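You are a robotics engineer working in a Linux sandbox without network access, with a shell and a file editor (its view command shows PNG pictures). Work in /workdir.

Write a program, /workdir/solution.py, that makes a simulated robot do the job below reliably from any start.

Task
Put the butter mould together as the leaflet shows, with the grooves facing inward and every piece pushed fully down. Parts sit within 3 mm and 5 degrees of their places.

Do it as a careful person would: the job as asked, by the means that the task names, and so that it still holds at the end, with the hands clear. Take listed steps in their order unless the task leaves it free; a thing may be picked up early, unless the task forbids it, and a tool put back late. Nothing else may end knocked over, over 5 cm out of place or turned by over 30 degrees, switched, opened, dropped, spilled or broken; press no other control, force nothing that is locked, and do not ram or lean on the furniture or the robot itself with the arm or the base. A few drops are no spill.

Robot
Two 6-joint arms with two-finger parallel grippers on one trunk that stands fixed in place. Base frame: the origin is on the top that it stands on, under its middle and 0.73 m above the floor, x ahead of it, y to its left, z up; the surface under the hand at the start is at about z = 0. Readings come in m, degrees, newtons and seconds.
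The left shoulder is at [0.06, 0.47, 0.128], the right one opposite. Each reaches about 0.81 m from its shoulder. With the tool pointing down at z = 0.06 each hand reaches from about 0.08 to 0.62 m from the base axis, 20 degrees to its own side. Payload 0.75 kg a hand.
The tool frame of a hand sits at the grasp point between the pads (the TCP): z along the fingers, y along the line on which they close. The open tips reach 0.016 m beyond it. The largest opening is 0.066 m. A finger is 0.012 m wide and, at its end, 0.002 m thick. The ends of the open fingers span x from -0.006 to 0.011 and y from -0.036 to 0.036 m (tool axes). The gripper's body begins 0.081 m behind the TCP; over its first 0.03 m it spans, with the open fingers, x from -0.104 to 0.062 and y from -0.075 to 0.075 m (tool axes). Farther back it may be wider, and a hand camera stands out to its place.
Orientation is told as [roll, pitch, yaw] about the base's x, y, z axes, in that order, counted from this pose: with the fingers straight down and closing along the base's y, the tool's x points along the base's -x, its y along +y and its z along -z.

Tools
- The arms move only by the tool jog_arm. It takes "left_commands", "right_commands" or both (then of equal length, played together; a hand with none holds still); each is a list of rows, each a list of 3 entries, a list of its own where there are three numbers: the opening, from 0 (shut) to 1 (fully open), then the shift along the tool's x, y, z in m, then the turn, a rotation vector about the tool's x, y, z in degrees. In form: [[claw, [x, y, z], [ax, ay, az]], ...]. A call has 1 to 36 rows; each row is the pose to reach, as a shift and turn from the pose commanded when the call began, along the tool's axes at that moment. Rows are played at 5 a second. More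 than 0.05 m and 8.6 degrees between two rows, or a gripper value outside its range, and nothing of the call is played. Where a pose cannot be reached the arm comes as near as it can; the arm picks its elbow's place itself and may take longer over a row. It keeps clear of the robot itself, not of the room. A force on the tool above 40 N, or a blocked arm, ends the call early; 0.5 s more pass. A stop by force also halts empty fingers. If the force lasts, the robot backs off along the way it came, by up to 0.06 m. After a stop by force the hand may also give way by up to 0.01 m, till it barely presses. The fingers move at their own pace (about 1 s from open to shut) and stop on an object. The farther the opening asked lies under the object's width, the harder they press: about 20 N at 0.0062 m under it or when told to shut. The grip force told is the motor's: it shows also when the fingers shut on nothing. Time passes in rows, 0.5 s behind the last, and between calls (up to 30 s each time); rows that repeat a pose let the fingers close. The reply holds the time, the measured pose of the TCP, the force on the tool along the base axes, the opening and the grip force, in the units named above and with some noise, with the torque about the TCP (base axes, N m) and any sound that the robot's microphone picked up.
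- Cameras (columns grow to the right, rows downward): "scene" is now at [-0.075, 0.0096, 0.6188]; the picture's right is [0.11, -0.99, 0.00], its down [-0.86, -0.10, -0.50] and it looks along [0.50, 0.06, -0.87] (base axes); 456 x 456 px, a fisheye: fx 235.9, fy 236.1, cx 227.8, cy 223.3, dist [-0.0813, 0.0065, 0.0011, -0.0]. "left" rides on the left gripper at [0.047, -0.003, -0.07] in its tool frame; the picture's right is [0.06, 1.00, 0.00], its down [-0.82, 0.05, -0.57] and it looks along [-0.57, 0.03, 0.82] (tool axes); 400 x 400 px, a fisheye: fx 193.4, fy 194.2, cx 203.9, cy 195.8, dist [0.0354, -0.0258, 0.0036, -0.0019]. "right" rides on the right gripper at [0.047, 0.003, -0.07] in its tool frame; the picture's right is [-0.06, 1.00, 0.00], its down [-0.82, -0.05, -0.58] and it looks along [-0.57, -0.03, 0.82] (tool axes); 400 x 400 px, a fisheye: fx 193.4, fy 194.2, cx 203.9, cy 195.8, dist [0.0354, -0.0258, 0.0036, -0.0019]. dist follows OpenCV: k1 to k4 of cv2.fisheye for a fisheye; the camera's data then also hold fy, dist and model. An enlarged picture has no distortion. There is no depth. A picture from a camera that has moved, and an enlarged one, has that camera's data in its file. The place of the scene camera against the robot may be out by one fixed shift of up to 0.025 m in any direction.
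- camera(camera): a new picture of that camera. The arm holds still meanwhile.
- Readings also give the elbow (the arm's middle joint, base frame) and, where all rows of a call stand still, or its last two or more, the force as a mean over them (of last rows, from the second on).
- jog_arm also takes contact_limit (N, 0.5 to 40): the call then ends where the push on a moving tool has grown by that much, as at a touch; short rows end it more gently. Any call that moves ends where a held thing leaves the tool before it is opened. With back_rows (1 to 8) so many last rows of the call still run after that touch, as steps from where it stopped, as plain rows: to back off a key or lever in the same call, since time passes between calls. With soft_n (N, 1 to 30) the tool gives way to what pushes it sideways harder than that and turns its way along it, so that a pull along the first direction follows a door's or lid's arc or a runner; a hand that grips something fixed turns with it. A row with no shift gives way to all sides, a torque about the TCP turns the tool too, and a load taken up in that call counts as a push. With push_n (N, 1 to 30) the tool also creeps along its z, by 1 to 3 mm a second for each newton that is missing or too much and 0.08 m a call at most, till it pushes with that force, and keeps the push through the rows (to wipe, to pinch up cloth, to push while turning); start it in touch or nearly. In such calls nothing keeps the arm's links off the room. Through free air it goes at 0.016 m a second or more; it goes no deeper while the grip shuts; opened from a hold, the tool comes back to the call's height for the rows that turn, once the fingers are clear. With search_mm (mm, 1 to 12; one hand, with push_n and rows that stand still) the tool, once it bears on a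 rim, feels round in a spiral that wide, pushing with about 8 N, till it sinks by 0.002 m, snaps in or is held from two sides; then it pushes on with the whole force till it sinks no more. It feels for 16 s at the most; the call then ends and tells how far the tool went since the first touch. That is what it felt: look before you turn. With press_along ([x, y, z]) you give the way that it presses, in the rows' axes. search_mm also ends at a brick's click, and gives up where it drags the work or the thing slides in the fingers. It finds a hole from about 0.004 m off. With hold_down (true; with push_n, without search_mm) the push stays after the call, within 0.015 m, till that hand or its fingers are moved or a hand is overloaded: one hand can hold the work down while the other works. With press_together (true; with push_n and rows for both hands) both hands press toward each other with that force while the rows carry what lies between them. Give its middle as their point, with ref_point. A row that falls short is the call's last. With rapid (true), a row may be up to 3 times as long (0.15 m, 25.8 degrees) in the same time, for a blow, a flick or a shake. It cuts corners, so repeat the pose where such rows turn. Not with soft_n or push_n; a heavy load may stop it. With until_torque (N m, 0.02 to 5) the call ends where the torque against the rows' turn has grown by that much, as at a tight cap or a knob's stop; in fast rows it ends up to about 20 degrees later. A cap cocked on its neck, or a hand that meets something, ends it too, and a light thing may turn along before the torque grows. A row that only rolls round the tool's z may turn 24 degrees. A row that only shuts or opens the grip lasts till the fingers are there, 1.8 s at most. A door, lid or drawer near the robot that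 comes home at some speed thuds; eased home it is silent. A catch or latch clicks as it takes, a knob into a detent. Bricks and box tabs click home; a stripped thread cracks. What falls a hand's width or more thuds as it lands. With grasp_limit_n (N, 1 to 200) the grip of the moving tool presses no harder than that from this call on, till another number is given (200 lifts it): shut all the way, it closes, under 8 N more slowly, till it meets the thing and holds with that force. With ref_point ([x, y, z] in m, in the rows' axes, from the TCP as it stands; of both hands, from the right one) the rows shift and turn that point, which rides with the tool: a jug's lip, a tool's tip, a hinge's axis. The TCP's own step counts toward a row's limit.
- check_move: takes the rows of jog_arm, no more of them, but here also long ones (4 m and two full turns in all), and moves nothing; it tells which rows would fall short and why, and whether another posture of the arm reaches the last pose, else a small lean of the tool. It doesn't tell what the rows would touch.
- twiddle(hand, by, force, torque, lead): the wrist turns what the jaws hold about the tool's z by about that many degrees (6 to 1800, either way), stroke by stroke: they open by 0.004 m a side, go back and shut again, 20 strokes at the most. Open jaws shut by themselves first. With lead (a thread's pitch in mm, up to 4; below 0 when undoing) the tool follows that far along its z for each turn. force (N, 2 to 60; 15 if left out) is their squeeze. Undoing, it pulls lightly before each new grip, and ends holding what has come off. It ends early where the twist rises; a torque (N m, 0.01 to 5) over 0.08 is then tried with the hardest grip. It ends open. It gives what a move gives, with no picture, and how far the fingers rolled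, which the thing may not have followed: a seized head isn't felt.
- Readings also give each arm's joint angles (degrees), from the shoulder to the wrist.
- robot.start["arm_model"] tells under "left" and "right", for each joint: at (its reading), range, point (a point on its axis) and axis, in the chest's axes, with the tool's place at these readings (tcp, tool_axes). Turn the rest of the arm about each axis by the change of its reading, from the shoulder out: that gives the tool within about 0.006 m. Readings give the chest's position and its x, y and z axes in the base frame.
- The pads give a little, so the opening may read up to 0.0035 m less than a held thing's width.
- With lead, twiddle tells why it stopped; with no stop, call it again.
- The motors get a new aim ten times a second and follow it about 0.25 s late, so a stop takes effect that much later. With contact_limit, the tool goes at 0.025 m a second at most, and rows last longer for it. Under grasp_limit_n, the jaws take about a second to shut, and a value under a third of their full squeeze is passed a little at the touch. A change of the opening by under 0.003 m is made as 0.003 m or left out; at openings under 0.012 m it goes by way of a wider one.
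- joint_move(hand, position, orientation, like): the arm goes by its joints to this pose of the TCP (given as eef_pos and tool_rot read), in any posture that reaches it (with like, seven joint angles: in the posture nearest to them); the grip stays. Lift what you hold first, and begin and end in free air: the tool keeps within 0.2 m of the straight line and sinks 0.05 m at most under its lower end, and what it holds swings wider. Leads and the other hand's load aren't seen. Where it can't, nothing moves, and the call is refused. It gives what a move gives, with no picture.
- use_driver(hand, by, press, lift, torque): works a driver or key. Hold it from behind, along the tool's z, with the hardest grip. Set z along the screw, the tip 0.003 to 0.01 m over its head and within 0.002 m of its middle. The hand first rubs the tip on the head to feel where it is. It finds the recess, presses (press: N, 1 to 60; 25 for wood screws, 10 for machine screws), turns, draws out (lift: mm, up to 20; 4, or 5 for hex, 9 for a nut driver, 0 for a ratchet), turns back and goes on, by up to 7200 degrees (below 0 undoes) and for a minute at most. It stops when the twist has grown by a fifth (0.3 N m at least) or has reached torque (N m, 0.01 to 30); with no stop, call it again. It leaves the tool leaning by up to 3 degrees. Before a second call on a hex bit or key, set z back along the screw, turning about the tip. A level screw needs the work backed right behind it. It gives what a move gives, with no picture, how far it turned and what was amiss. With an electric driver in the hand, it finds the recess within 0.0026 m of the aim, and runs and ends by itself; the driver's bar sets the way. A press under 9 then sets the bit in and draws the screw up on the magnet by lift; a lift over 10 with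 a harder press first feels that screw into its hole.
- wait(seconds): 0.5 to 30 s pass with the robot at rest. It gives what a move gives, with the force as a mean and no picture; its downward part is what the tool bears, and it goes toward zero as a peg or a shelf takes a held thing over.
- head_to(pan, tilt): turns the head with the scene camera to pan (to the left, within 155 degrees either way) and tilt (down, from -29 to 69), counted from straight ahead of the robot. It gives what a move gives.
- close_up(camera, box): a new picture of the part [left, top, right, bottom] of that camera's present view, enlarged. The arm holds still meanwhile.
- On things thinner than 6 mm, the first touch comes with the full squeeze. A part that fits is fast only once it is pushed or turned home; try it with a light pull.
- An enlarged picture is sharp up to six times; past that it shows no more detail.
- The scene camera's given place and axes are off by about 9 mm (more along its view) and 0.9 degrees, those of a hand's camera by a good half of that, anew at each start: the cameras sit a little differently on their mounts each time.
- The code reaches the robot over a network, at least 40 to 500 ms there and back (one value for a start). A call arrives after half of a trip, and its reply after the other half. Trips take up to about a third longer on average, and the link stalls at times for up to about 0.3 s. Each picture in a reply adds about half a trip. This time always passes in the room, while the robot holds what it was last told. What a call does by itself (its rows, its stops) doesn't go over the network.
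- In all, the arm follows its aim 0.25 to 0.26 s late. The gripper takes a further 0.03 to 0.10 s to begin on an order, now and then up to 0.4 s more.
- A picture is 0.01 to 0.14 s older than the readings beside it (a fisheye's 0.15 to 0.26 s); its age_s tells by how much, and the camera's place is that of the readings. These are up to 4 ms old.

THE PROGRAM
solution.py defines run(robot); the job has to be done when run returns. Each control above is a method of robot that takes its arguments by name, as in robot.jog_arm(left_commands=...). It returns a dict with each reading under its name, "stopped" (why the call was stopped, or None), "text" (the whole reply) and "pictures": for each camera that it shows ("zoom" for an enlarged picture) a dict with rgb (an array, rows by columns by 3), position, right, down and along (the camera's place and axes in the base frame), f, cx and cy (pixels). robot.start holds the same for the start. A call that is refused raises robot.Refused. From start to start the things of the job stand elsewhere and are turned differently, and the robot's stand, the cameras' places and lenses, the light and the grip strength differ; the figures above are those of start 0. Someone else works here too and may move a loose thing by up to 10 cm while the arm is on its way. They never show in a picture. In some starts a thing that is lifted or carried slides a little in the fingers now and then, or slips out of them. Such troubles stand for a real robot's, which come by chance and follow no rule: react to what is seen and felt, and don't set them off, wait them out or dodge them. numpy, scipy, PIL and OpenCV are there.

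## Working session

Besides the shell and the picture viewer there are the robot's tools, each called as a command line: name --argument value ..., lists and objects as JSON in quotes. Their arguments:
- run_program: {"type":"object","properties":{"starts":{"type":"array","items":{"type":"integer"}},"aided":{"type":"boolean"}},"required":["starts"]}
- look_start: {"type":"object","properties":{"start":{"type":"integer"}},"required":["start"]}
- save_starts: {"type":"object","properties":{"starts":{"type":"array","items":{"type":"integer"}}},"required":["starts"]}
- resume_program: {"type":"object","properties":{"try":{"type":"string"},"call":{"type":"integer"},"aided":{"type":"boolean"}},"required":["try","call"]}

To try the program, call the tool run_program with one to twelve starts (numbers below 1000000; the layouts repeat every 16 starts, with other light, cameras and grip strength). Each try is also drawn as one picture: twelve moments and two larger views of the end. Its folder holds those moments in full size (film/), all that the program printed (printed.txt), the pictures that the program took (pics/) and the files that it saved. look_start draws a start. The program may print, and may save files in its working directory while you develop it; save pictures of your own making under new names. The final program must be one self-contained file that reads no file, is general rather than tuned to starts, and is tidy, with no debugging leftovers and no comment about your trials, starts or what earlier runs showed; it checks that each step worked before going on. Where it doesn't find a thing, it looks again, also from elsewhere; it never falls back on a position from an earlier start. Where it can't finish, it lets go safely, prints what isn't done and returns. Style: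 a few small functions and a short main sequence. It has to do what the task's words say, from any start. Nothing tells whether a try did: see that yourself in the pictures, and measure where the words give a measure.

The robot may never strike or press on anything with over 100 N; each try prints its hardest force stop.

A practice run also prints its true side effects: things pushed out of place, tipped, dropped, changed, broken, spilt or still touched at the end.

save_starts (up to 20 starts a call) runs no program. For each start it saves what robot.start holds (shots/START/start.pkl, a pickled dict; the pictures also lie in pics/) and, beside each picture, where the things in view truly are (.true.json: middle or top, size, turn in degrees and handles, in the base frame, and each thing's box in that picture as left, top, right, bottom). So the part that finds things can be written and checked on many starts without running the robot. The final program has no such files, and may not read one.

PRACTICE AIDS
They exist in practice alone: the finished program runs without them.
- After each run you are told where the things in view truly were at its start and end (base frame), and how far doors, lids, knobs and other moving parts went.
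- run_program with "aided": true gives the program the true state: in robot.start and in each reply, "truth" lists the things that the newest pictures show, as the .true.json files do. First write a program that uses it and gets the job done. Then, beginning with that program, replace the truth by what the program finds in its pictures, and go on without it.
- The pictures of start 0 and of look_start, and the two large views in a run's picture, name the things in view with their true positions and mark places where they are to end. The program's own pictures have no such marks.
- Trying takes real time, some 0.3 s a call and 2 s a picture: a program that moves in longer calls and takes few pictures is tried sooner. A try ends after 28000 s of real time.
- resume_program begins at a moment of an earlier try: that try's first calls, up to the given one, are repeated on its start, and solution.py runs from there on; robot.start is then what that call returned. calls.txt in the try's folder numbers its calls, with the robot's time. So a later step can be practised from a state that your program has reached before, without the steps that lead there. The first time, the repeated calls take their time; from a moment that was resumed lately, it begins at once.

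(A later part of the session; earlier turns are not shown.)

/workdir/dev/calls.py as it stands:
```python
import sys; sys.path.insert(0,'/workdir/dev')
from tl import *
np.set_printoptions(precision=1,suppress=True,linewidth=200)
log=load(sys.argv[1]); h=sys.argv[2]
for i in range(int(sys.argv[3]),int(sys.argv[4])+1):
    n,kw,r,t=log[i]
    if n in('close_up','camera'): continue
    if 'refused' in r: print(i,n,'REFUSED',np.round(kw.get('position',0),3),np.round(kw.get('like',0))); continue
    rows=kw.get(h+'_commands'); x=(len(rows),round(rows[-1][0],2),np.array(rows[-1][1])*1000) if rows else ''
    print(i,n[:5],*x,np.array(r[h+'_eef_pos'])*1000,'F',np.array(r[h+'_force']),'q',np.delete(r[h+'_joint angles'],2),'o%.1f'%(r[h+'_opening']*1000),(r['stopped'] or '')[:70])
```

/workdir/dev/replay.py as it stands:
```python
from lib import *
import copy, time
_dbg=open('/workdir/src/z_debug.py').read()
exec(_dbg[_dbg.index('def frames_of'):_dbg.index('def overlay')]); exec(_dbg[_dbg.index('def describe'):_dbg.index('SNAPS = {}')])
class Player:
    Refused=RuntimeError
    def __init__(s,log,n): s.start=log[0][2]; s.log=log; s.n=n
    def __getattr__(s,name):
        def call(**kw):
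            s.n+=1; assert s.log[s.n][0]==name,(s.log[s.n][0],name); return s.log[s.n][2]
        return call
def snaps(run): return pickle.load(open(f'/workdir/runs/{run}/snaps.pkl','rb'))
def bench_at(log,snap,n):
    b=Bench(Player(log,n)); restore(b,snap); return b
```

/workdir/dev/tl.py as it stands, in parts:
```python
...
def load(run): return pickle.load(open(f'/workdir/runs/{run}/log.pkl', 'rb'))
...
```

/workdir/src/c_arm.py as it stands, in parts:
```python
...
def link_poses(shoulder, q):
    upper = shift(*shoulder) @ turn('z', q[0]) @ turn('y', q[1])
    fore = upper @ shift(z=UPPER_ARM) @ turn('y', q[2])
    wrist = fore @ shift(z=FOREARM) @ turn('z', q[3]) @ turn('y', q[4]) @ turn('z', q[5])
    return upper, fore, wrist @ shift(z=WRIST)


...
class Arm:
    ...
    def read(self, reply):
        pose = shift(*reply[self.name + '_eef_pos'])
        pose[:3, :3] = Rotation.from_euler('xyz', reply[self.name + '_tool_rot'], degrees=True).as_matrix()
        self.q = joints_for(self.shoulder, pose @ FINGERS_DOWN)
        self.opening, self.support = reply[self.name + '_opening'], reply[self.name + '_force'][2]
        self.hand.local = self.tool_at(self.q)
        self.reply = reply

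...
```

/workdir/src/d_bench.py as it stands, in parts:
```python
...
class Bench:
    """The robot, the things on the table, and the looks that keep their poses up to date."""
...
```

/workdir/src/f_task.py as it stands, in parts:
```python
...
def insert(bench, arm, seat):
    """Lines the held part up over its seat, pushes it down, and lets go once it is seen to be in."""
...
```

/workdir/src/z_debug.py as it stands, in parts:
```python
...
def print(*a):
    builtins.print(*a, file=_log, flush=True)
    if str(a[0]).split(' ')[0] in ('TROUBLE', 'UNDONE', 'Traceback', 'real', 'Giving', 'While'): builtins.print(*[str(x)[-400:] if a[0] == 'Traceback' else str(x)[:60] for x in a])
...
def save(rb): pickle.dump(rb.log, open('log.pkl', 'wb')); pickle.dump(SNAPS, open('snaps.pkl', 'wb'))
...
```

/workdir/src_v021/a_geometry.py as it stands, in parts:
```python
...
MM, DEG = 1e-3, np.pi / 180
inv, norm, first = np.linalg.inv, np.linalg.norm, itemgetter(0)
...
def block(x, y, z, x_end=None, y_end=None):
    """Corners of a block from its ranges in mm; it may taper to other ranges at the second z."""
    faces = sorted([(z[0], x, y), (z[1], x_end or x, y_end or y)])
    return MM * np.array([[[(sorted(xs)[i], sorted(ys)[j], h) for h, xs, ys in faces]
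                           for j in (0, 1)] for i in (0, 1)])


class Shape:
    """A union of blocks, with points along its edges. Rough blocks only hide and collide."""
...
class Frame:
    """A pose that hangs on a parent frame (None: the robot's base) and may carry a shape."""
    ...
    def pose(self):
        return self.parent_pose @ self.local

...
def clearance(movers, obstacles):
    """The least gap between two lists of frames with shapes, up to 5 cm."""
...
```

View /tmp/a.png

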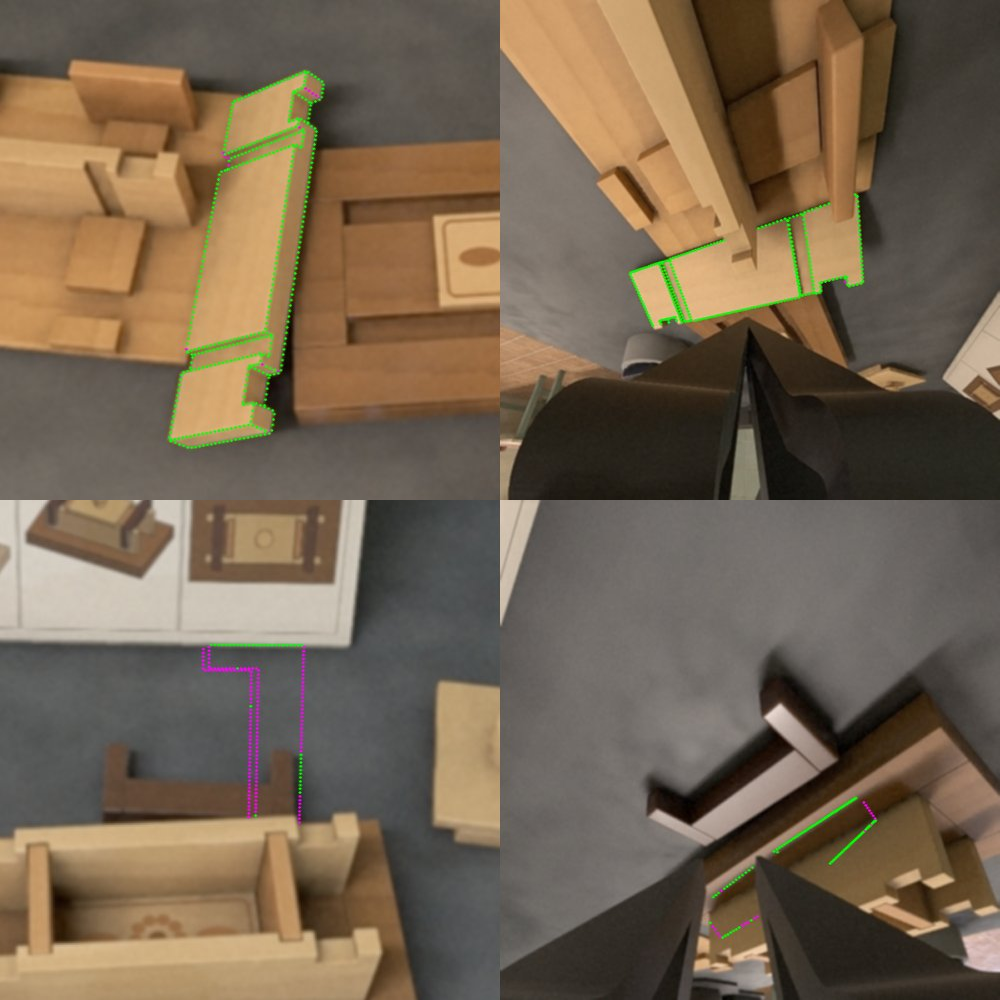

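```bash
cd /workdir; python3 dev/sum.py 022 23 | cut -c1-420; for s in 16 17 19 20 25; do python3 dev/sum.py 022 $s | sed 's/bottom [-0-9.]* //g; s/scene [a-z] //g' | cut -c1-260; done; python3 - <<'E'
import sys; sys.path.insert(0,'/workdir/dev')
from tl import *
import glob
np.set_printoptions(precision=1,suppress=True,linewidth=200)
for d in sorted(glob.glob('/workdir/runs/022_start*')):
    log=pickle.load(open(d+'/log.pkl','rb'))
    for i,e in enumerate(log):
        if e and e[2].get('stopped'): print(d[-12:],i,e[2]['stopped'][:200])
        if e and 'refused' in e[2]:
            h=e[1].get('hand')
            j=i-1
            while h and h+'_joint angles' not in log[j][2]: j-=1
            print(d[-12:],i,e[0],e[2]['refused'][:200]); 
            if h: print('   from',np.array(log[j][2][h+'_eef_pos'])*1000,np.array(log[j][2][h+'_joint angles']),'to',np.array(e[1]['position'])*1000,np.array(e[1]['like']))
E
```

```text
022_start23 |Ll0 ppL !DROP [248. 309. 151.]! 
   HUNT@56 {67 True [298 359 9] [ 29 0 -78] bottom 5.5 scene l 382/0.90 | left l 385/0.92 merit 0.61} |Ll0 ppLhhs(-2.7 0.2 4.0) hsR |Ll10 ppLhhs(2.4 0.2 3.3) hs(2.1 -0.2 3.3) hsR |El0 pp L5/0.9 hhsR |El20 ppL !left arm refused to move: it found no way there; not! !DROP [431. 386. 235.]! 
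   HUNT@320 {331 True [488 305 5] [-90 -0 -2] bottom -0.0 scene e 174/0.78 | left e 189/0.84 merit 0.75} |El30(fallen 0.052000000000000005) ppL MEET ppL |Er23 hhs(-2.1 0.2 52.4) hhs(-2.2 -0.2 51.9) hhs(-0.5 0.2 52.3) hsR |Yl0 ppL !DROP [228.  64. 137.]! 
   HUNT@519 {530 True [240 139 -0] [-0 0 90] bottom -0.0 scene y 301/0.88 | left y 287/0.92 merit 1.06} |Yl0 ppLhhsR |Yr20 pp L5/1.0 !right arm refused to move: it found no way there; no! L5/1.0 |Yr20(relay) L5/1.0 |Yr20 pp !the fingers do not get round the yoke! 
   HUNT@645 {658 True [ 119 -330 -0] [ 0 -0 175] bottom -0.0 scene y 301/0.77 | right y 294/0.88 merit 0.88} |Yr20 ppLhhsR(1.6 -2.1 -0.9) |Pr30 ppL !DROP [407.  -6. 186.]! 
   HUNT@745 {756 True [387 40 80] [ 4 -1 -161] bottom 78.1 scene p 314/0.97 | left p 293/0.96 merit 0.64} 
   HUNT@745 {760 True [324 46 43] [ 59 41 -34] bottom 19.3 scene e 187/0.60 | left e 189/0.76 merit 0.50} |El41(fallen 0.01) pp !missed the end board! 
   HUNT@774 {789 True [338 -16 41] [ 53 -31 -116] bottom 21.8 scene e 189/0.47 | right e 189/0.80 merit 0.46} |Er45(fallen 0.01) !the end board is not where it was expected! 
   HUNT@795 {806 False [333 -3 37] [ 51 -38 -118] bottom 15.1 scene e 185/0.62 | left e 189/0.66 merit 0.53} {806 True [331 63 26] [ 40 14 -71] bottom 15.6 scene e 134/0.78 | left e 189/0.72 merit 0.54} |El48(fallen 0.01) ppp !missed the end board! 
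   HUNT@827 {842 False [328 58 45] [ 53 44 -39] bottom 20.1 scene e 191/0.63 merit 0.22} {842 False [420 103 61] [ 9 -25 114] bottom 47.7 scene e 154/0.61 merit 0.17} {846 False [318 56 44] [ 59 45 -31] bottom 19.4 scene e 190/0.77 | left e 189/0.51 merit 0.28} {846 True [335 43 25] [-39 -15 109] bottom 14.3 scene e 146/0.78 | left e 111/0.68 merit 0.41} |El47(fallen 0.01) pppp !missed the end board! 
   HUNT@871 {886 False [596 260 3] [ 39 -1 -113] bottom 0.1 scene e 125/0.82 merit 0.32} {886 False [336 84 24] [ 44 3 -79] bottom 19.2 scene e 98/0.79 | left e 186/0.63 merit 0.31} {890 False [339 28 29] [-44 -10 109] bottom 20.4 scene e 138/0.49 | right e 189/0.64 merit 0.29} {890 False [351 7 15] [-41 -0 99] bottom 11.5 scene e 75/0.60 | right e 133/0.50 merit 0.11} {894 False [334 42 22] [-36 -14 109] bottom 12.1
   HUNT@895 {905 False [325 57 48] [-56 -46 146] bottom 22.9 scene e 190/0.66 merit 0.28} {905 False [597 164 30] [ 62 65 -61] bottom -0.1 scene e 125/0.65 | left e 66/0.70 merit 0.25} {909 False [324 50 41] [-53 -33 135] bottom 20.5 scene e 189/0.52 | left e 189/0.69 merit 0.30} {909 True [333 23 32] [-40 -17 112] bottom 20.6 scene e 190/0.68 | left e 107/0.75 merit 0.45} |El52(fallen 0.01) pppp !missed the end boar
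   HUNT@934 {949 False [569 144 27] [-82 49 -13] bottom 0.1 scene e 118/0.74 merit 0.22} {949 False [325 91 35] [-48 20 78] bottom 21.0 scene e 190/0.48 | left e 189/0.65 merit 0.22} {953 False [569 144 27] [-82 49 -13] bottom 0.2 scene e 119/0.75 merit 0.23} {953 False [325 423 20] [ 88 -5 -75] bottom 12.4 scene e 189/0.49 | right e 38/0.71 merit 0.03} {957 False [335 25 35] [ 46 20 -61] bottom 21.3 scene e 190/0.54
022_start16 |Ll0 ppL !DROP [193. 340.  96.]! 
   HUNT@59 {70 True [190 347 5] [ 1 0 -111] 413/0.92 | left l 306/0.89 merit 0.71} |Ll0 ppLhhsR |Ll0 ppLhhs(1.9 0.7 4.4) hs(-1.0 -0.5 4.5) hsR |El0 ppL !DROP [367. 320. 142.]! 
   HUNT@232 {243 True [281 240 8] [-22 0 69] 170/0.92 | left e 169/0.91 merit 0.77} 
   HUNT@232 {247 True [338 224 5] [ 90 -0 165] 167/0.83 | left e 158/0.97 merit 0.88} |El30(fallen 0.052000000000000005) ppL MEET ppL |Er11 hhsR |El0 pp L11/0.9 !DROP [281. 205. 151.]! 
   HUNT@363 {375 True [364 257 6] [-86 2 46] 187/0.82 | left e 186/0.92 merit 0.98} |El32(fallen 0.052000000000000005) pp L4/0.9 MEET pp L4/1.0 |Er10 hhsR |Yr0 pp L4/1.0 !DROP [ 110. -131.   90.]! 
   HUNT@495 {506 True [ 106 -144 9] [90 -0 67] 335/0.91 | right y 274/0.72 merit 0.89} |Yl20(fallen 0.024) pp !left arm stopped: stopped in row 5 (left hand): the ! 
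   HUNT@520 {533 True [ 106 -144 9] [ -90 0 -113] 335/0.92 | right y 281/0.86 merit 1.10} |Yr20(fallen 0.024) ppL MEET ppL |Yl10 hhsR |Yr10 pp L5/0.9 hhsR |Pr10 ppLhhsR UNDONE []
022_start17 |Ll0 pp !left arm stopped: stopped in row 5 (left hand): the ! 
   HUNT@54 {67 True [275 343 5] [ 0 0 -64] 419/0.95 | left l 245/0.96 merit 0.74} |Ll0 ppLhhsR |Ll0 ppL !DROP [344. 221. 119.]! 
   HUNT@148 {160 True [348 230 11] [ 1 6 -78] 461/0.92 | left l 436/0.94 merit 0.99} |Ll0 ppLhhsR |El0 ppLhhsR |El0 ppLhhsR |Yr0 ppp L6/1.0 hhsR |Yl30 ppL !DROP [182. -95.  77.]! 
   HUNT@426 {440 True [ 176 -108 9] [90 -0 3] 332/0.91 | right y 267/0.95 merit 1.16} |Yr30(fallen 0.024) ppL MEET pp 
   HUNT@476 {489 True [ 217 -274 -1] [ -0 0 -140] 255/0.98 | right p 293/0.70 merit 0.57} L |Yl3 hhsR |Pr20 ppL !DROP [256.  67. 190.]! 
   HUNT@557 {568 True [263 73 67] [ 1 0 -88] 201/1.00 | left p 247/0.77 merit 0.37} UNDONE []
022_start19 |Ll0 ppLhhs(-1.8 -0.3 4.2) hsR |Ll0 ppLhhsR |El0 ppLhhsR |El10 ppLhhsR |Yl0 pp L10/1.0 !DROP [249. 139. 163.]! 
   HUNT@322 {333 True [106 231 9] [-90 0 157] 315/0.97 | left y 307/0.93 merit 1.26} |Yl30(fallen 0.024) ppL MEET ppL |Yr2 hhsR |Yl10 ppLhhsR |Pr20 ppL !DROP [ 386. -123.  170.]! 
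   HUNT@516 {527 True [ 388 -142 -1] [ -0 -0 -90] 285/0.96 | right p 290/0.92 merit 0.79} |Pr20 ppLhhsR UNDONE []
022_start20 |Ll10 ppLhsR |Ll10 ppLhhs(2.5 0.6 4.2) hsR |El0 ppL !DROP [227. 251.  92.]! 
   HUNT@191 {203 False [231 234 10] [ -3 -1 -128] 170/0.54 | left e 139/0.76 merit 0.27} {203 True [222 246 7] [22 0 52] 183/0.73 | left e 138/0.75 merit 0.40} |El0 ppLhhsR |Er20 pp !right arm stopped: stopped in row 5 (right hand): th! |Er20 ppLhhsR |Yr0 pp L
   HUNT@425 {436 True [ 333 -222 9] [ -90 0 -170] 330/0.89 | right y 290/0.87 merit 1.07} |Yr30(fallen 0.024) ppL MEET pp L9/1.0 |Yl9 hhsR |Pr0 ppLhhsR UNDONE []
022_start25 |Ll0 ppLhhs(-2.8 0.4 4.5) hs(-3.4 0.1 4.5) hhsR |Ll0 pp L6/1.0 hhs(3.1 1.1 3.3) hhsR |El0 ppLhhsR |El0 pp L6/1.0 hhsR |Yr20 ppLhhhsR |Yl0 ppLhhs(-0.9 1.9 7.0) hsR |Pr30 ppLhhsR UNDONE []
/022_start16 520 stopped in row 5 (left hand): the force on the tool changed by as much as was asked; the commanded pose now lies on the row's line, as far along as the tool got
/022_start17 54 stopped in row 5 (left hand): the held thing left the tool; the commanded pose is now the measured one
/022_start20 276 stopped in row 5 (right hand): the force on the tool changed by as much as was asked; the commanded pose now lies on the row's line, as far along as the tool got
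/022_start21 55 stopped (left hand): the held thing left the tool; the commanded pose is now the measured one
/022_start23 315 joint_move it found no way there; nothing moved
   from [523.2 124.8 190.1] [32.5 22.3  0.  73.4 15.6 51.6 10.6] to [402.1  39.7 215. ] [  58.4   37.3    0.    38.8  -19.5   95.9 -115.3]
/022_start23 607 joint_move it found no way there; nothing moved
   from [346.1  -1.7 181.4] [58.7 21.3  0.  73.2 -0.4 60.3 25. ] to [413.7 -29.5 325.2] [  55.3   19.2    0.    53.9  -12.3   69.1 -101.5]
```

```bash
cd /workdir; python3 dev/calls.py 022_start16 left 517 522; python3 dev/calls.py 022_start20 right 272 278; python3 dev/calls.py 022_start23 right 638 647; grep -B6 "get round the yoke" runs/022_start23/debug.txt | cut -c1-200; python3 - <<'E'
import sys; sys.path.insert(0,'/workdir/dev')
from tl import *
import glob
np.set_printoptions(precision=0,suppress=True,linewidth=200)
R=[]
for d in sorted(glob.glob('/workdir/runs/02[0-9]_start*')):
    log=pickle.load(open(d+'/log.pkl','rb')); last=log[0][2]
    for i,e in enumerate(log):
        if e[0]=='joint_move':
            h=e[1]['hand']; a=np.delete(last[h+'_joint angles'],2); b=np.delete(e[1]['like'],2)
            R.append(np.r_['refused' in e[2],h=='left',a,b,np.array(e[1]['position'])*1000,np.array(last[('right' if h=='left' else 'left')+'_eef_pos'])*1000])
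        if 'left_joint angles' in e[2]: last=e[2]
R=np.array(R); print(len(R))
print(R[R[:,0]==1])
d=abs(R[:,13]-R[:,7]); ok=R[:,0]==0
print(np.histogram(d[ok],[0,60,80,100,110,120,130,140,180,360])[0])
print(R[ok&(d>120)&(R[:,13]<-80)][:20])
E
```

```text
517 wait [ 149.1 -153.7   43.1] F [ 0.7 -1.7  2.8] q [ 79.1  51.3  45.9   9.6  65.3 -39. ] o41.8 
520 jog_a 6 0.64 [-4.   0.9 20.5] [ 147.5 -156.4   29. ] F [ 1.1 -6.7  0.1] q [ 79.3  52.9  45.6   9.8  64.2 -39.1] o41.8 stopped in row 5 (left hand): the force on the tool changed by as much
521 wait [ 147.5 -156.3   29.1] F [ 0.5 -6.2 -1.4] q [ 79.2  52.9  45.6   9.8  64.2 -39.1] o41.8 
522 joint [ 147.6 -156.6   27.7] F [ 0.2  0.9 -0.6] q [ 79.2  52.9  45.9   9.8  63.7 -39.1] o41.8 
272 joint [144.1 139.6  81.4] F [0.1 5.5 2.5] q [  85.5   46.9   46.8  -11.1   70.3 -139.5] o28.0 
273 wait [145.2 139.3  80.5] F [0.6 4.8 2.5] q [  85.4   46.9   47.   -11.1   70.2 -139.5] o28.0 
276 jog_a 7 0.42 [ 3.8 -1.8 24.2] [145.8 141.6  74.1] F [ 1.1  9.7 -0.5] q [  85.4   47.7   46.7  -11.2   69.5 -139.2] o28.0 stopped in row 5 (right hand): the force on the tool changed by as muc
277 wait [146.1 140.9  74.2] F [-0.1  2.3 -1.1] q [  85.4   47.7   46.7  -11.2   69.7 -139.2] o28.0 
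278 joint [145.7 141.6  74.2] F [-0.3  4.5  1.7] q [  85.4   47.7   46.7  -11.1   69.5 -139.1] o28.0 
640 joint [  94.  -324.9   82.4] F [-1.5  0.8  2.6] q [100.3 -31.6 150.  -18.6  68.9 -66.2] o35.8 
641 joint [  97.2 -325.3   70.6] F [-1.7 -0.2  2.9] q [ 99.7 -29.4 151.5 -19.5  66.  -65. ] o35.8 
642 wait [  97.4 -325.4   70.3] F [-0.4  1.2  1.7] q [ 99.6 -29.4 151.5 -19.6  65.9 -65. ] o35.8 
645 jog_a 6 0.55 [ 0.5  0.  21.9] [ 100.8 -326.    60.1] F [-1.8  0.7  2.7] q [ 98.3 -28.3 153.1 -20.2  62.7 -64.9] o35.8 
646 wait [ 100.9 -326.3   59.9] F [-0.4  0.4  3. ] q [ 98.3 -28.3 153.1 -20.2  62.7 -64.9] o35.8 
647 joint [ 100.7 -325.6   60. ] F [ 0.9  2.6 -0.3] q [ 98.3 -28.4 153.1 -20.2  62.5 -64.9] o35.8 
PLAN yoke right 1.33 tilt 20 [ 0.43 -0.    0.05]
    look 636: scene y 198/0.79 | right y 128/0.92  moved 
  pick [  0.36   1.03 -30.9    0.24  -0.5    0.67]
   arrive 0 [-0.14 -0.35 -1.   -0.64 -0.34  0.04] 0.39
    look 641: scene y 148/0.78 | right y 128/0.95  moved 
  pick [-0.58  0.13  1.6  -0.56  0.41 -0.31]
TROUBLE the fingers do not get round the yoke
3448
[[   1.    0.   74.   20.   81.   11.   62.  152.   57.   33.   41.  -13.   92. -131.  397.  -34.  237.  298.  511.  241.]
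 [   1.    0.   74.   16.   81.   11.   66.  152.   57.   37.   41.  -13.   88. -132.  410.  -16.  204.  298.  511.  241.]
 [   1.    0.   74.   12.   81.   11.   70.  153.   57.   37.   41.  -13.   88. -132.  409.  -17.  201.  297.  511.  241.]
 [   1.    0.   59.   46.   48.    6.   78.  143.   70.   11.   68.  -14.   70.  -94.  276.   -2.  300.  300.  496.  240.]
 [   1.    1.   32.   22.   73.   16.   52.   11.   58.   37.   39.  -19.   96. -115.  402.   40.  215.  295. -493.  242.]
 [   1.    0.   59.   21.   73.   -0.   60.   25.   55.   19.   54.  -12.   69. -101.  414.  -30.  325.  297.  510.  243.]]
[2735  209  174   95   74   69   43   24   19]
[[   0.    1.   43.  -43.  144.   -2.   78.  110.   68.    5.   87.   -3.   88. -107.  216.  114.  211.  317. -499.  240.]
 [   0.    1.    7.  -15.  129.   -1.   64.   96.   52.   18.   74.   -0.   84. -154.  348.  107.  184.  297. -505.  241.]
 [   0.    1.   24.  -11.  126.    9.   60.  107.   66.   26.   61.   -8.   82. -139.  296.   -0.  191.  300. -505.  239.]
 [   0.    1.   84.   37.   55.    1.   97.   10.   50.    9.   85.   -4.   75. -154.  353.  139.  198.  301. -506.  241.]
 [   0.    1.   80.   12.   98.   -2.   81.    2.   69.   32.   51.  -10.   90. -136.  289.  -13.  197.  300. -506.  239.]
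 [   0.    1.   52.   -9.  127.    0.   60.  101.   71.   30.   59.  -10.   89. -112.  261.    1.  165.  294. -501.  241.]
 [   0.    0.   -8.  -22.  110.    2.   93.   -5.   85.   50.   34.  -10.   79. -142.  149.  150.  122.  305.  499.  242.]
 [   0.    0.   -8.  -23.  110.    1.   94.   -4.   43.    6.  105.    1.   70. -132.  331. -216.  117.  302.  498.  242.]
 [   0.    0.   32.    6.   91.   10.   79.  120.   72.   22.   49.  -11.  105. -104.  234.  -39.  285.  306.  498.  241.]
 [   0.    0.    9.    1.  107.    1.   74.    9.   64.   13.   73.    1.   93. -143.  245.  -84.  225.  306.  494.  241.]
 [   0.    1.   33.   -9.  123.    1.   66.  120.   74.   17.   75.    1.   86. -100.  183.   35.  186.  296. -496.  240.]
 [   0.    0.   60.   36.   52.    1.   93.  150.   70.   -2.   95.    0.   85. -114.  182. -137.  217.  287.  503.  240.]
 [   0.    0.   54.  -21.  131.    2.   68.  100.   67.   -5.   99.    3.   84. -119.  185. -154.  213.  292.  503.  244.]
 [   0.    0.   33.   -4.  112.    3.   73.  146.   72.   10.   78.    2.   92. -141.  179.  -74.  228.  294.  502.  240.]
 [   0.    1.    5.    0.  112.   -3.   69.  106.   45.   18.   73.   -3.   86. -128.  395.  152.  188.  295. -492.  240.]
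 [   0.    1.   13.   -0.  110.   18.   65.  103.   59.   35.   39.  -21.   98. -115.  398.   51.  235.  295. -490.  240.]
 [   0.    1.   69.   29.   62.   -6.   90.  155.   45.   10.   76.   -8.   92. -127.  375.  196.  234.  294. -490.  240.]
 [   0.    1.   22.  -11.  125.    6.   68.  100.   60.   23.   66.    7.   90. -115.  277.   46.  189.  298. -514.  242.]
 [   0.    1.   43.   -8.  117.    6.   73.  122.   81.   23.   72.    0.   82. -125.  131.   -8.  155.  298. -507.  243.]
 [   0.    0.   81.   15.   93.   -2.   71.  106.   59.   11.   82.   -2.   82. -129.  289. -102.  197.  298.  484.  242.]]
```

```bash
cd /workdir; python3 - <<'E'
from PIL import Image
import numpy as np,glob
a=[Image.open(f'/workdir/runs/022_start23/hunt_{n}.jpg') for n in (760,806)]
Image.fromarray(np.vstack([np.array(x) for x in a])).save('/tmp/a.png')
E
```

```text
(no output)
```

View /tmp/a.png

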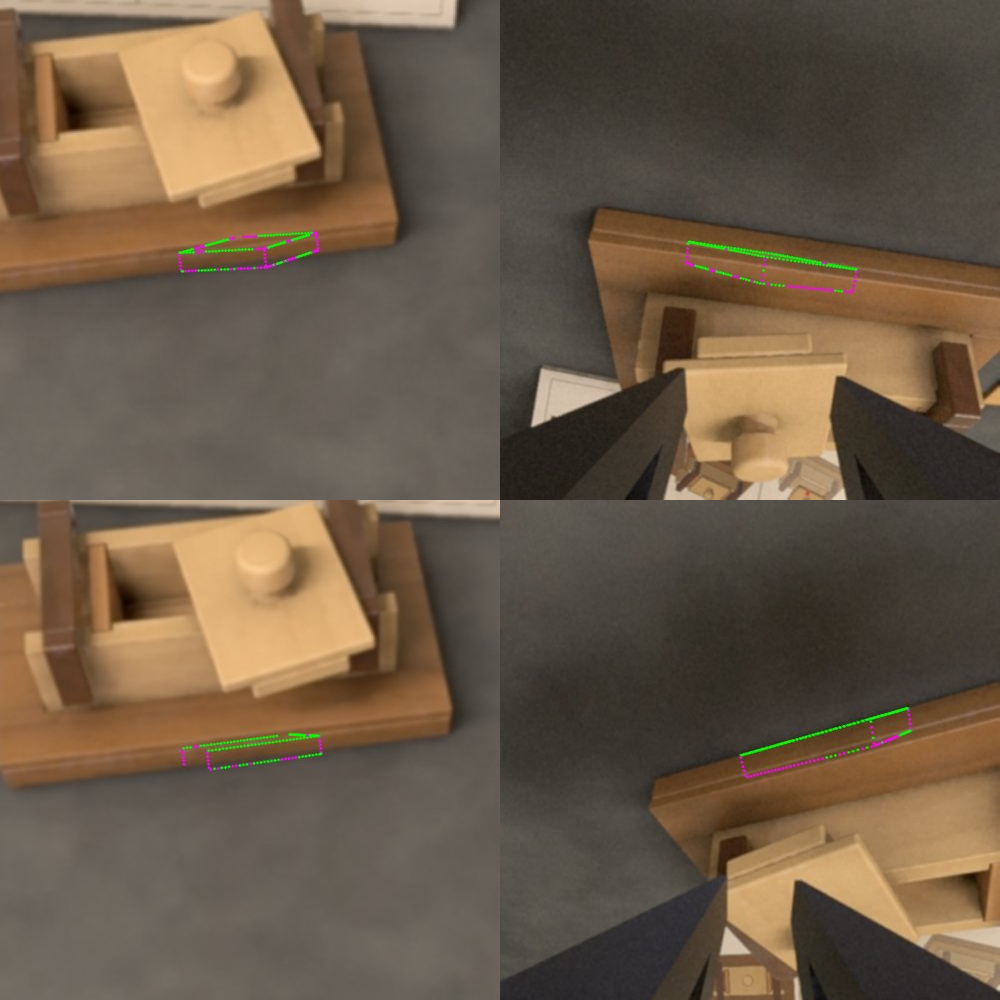

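```bash
cd /workdir; python3 - <<'E'
import sys; sys.path.insert(0,'/workdir/dev')
from tl import *
import glob,re,collections
log=load('022_start23'); print(log[645][2]['text'][-400:]); print({k:v for k,v in log[645][2].items() if k not in log[646][2]})
C=collections.Counter()
for d in sorted(glob.glob('/workdir/runs/02[0-9]_start*')):
    log=pickle.load(open(d+'/log.pkl','rb'))
    for i,e in enumerate(log):
        if e[0] in('jog_arm','joint_move') and 'text' in e[2]:
            t=e[2]['text']; t=t[t.index('head pan'):].split('\n')[1:]
            for l in t:
                k=re.sub(r'[-\d.]+','#',l)[:150]; C[k]+=1
                if 'short' in l or 'reach' in l: print(d[-11:],i,l[:200],np.delete(e[2][list(e[1])[0].split('_')[0]+'_joint angles'],2) if e[0]=='jog_arm' else '')
for k,v in C.most_common(): print(v,k)
E
```

```text
-20.2, 62.7, -64.9]
right_elbow: [0.073, -0.559, 0.4202]
right hand out of reach, approached as far as the arm can: row 5 (row 5: the arm would meet the robot's body; short by 0.007 m and 0.0 degrees)
right joints allow a turn about the tool's z of: [240.0, -110.0]
chest position: [-0.0002, -0.0001, 0.1281]
chest axes: [[1.0, 0.0, 0.0], [0.0, 1.0, 0.0], [0.0, 0.0, 1.0]]
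head pan, tilt: [0.0, 60.0]
{'right hand out of reach, approached as far as the arm can': "row 5 (row 5: the arm would meet the robot's body; short by 0.007 m and 0.0 degrees)", "right joints allow a turn about the tool's z of": [240.0, -110.0]}
245 stops so far: #, the hardest at # N
6 heard: thud
3 stopped (left hand): the held thing left the tool; the commanded pose is now the measured one
2 stopped in row # (left hand): the held thing left the tool; the commanded pose is now the measured one
2 stopped in row # (right hand): the force on the tool passed its limit at # N (the readings are from after the stop); the commanded pose is now the mea
1 stopped (right hand): the held thing left the tool; the commanded pose is now the measured one
1 stopped in row # (left hand): the force on the tool changed by as much as was asked; the commanded pose now lies on the row's line, as far along as th
1 stopped in row # (right hand): the force on the tool changed by as much as was asked; the commanded pose now lies on the row's line, as far along as t
```

```bash
cd /workdir/dev; cat > w3.py <<'E'
from replay import *
import glob
np.set_printoptions(precision=0,suppress=True,linewidth=200)
R=[]
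for d in sorted(glob.glob('/workdir/runs/02[0-9]_start*')):
    log=pickle.load(open(d+'/log.pkl','rb')); b=Bench(Player(log,0))
    for i,e in enumerate(log):
        if e[0] in('jog_arm','joint_move') and 'text' in e[2]:
            h=e[1].get('hand') or list(e[1])[0].split('_')[0]; arm=b.arms[h=='right']; arm.read(e[2])
            if norm((arm.hand.pose[:3,3]-arm.shoulder)[:2])<0.23:
                body=arm.body(); up=Frame('u',link_poses(arm.shoulder,arm.q)[0],shape=Shape([],rough=[block((-30,30),(-30,30),(0,150))]))
                R.append((clearance(body[2:],b.fixtures[1:])*1000,clearance(body[2:],[body[0],up])*1000,arm.q[2]/DEG,arm.q[5]/DEG,d[-11:],i,e[0],'out of reach' in e[2]['text']))
R.sort()
for r in R[:14]: print(np.array(r[:4]),*r[4:])
print([ (np.array(r[:4]),r[4:]) for r in R if r[-1]])
E
python3 w3.py
```

```text
[  12.   35.  148. -105.] 021_start18 49 jog_arm False
[  13.   35.  148. -105.] 021_start18 51 joint_move False
[  13.   36.  148. -105.] 021_start18 50 jog_arm False
[  14.   36.  148. -105.] 020_start18 53 joint_move False
[  14.   36.  148. -105.] 020_start18 52 jog_arm False
[  14.   35.  148. -105.] 020_start18 51 jog_arm False
[ 15.  40. 145.  67.] 021_start18 538 jog_arm False
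[ 16.  40. 145.  67.] 021_start18 539 joint_move False
[ 16.  40. 145.  67.] 021_start18 537 jog_arm False
[  18.   48.  137. -101.] 020_start21 441 joint_move False
[  19.   34.  143. -108.] 021_start18 40 joint_move False
[  19.   37.  144. -113.] 020_start18 42 joint_move False
[  20.   36.  143. -115.] 020_start18 46 joint_move False
[  20.   50.  136. -102.] 020_start21 436 joint_move False
[(array([ 25.,  33., 142., -65.]), ('022_start23', 645, 'jog_arm', True))]
```

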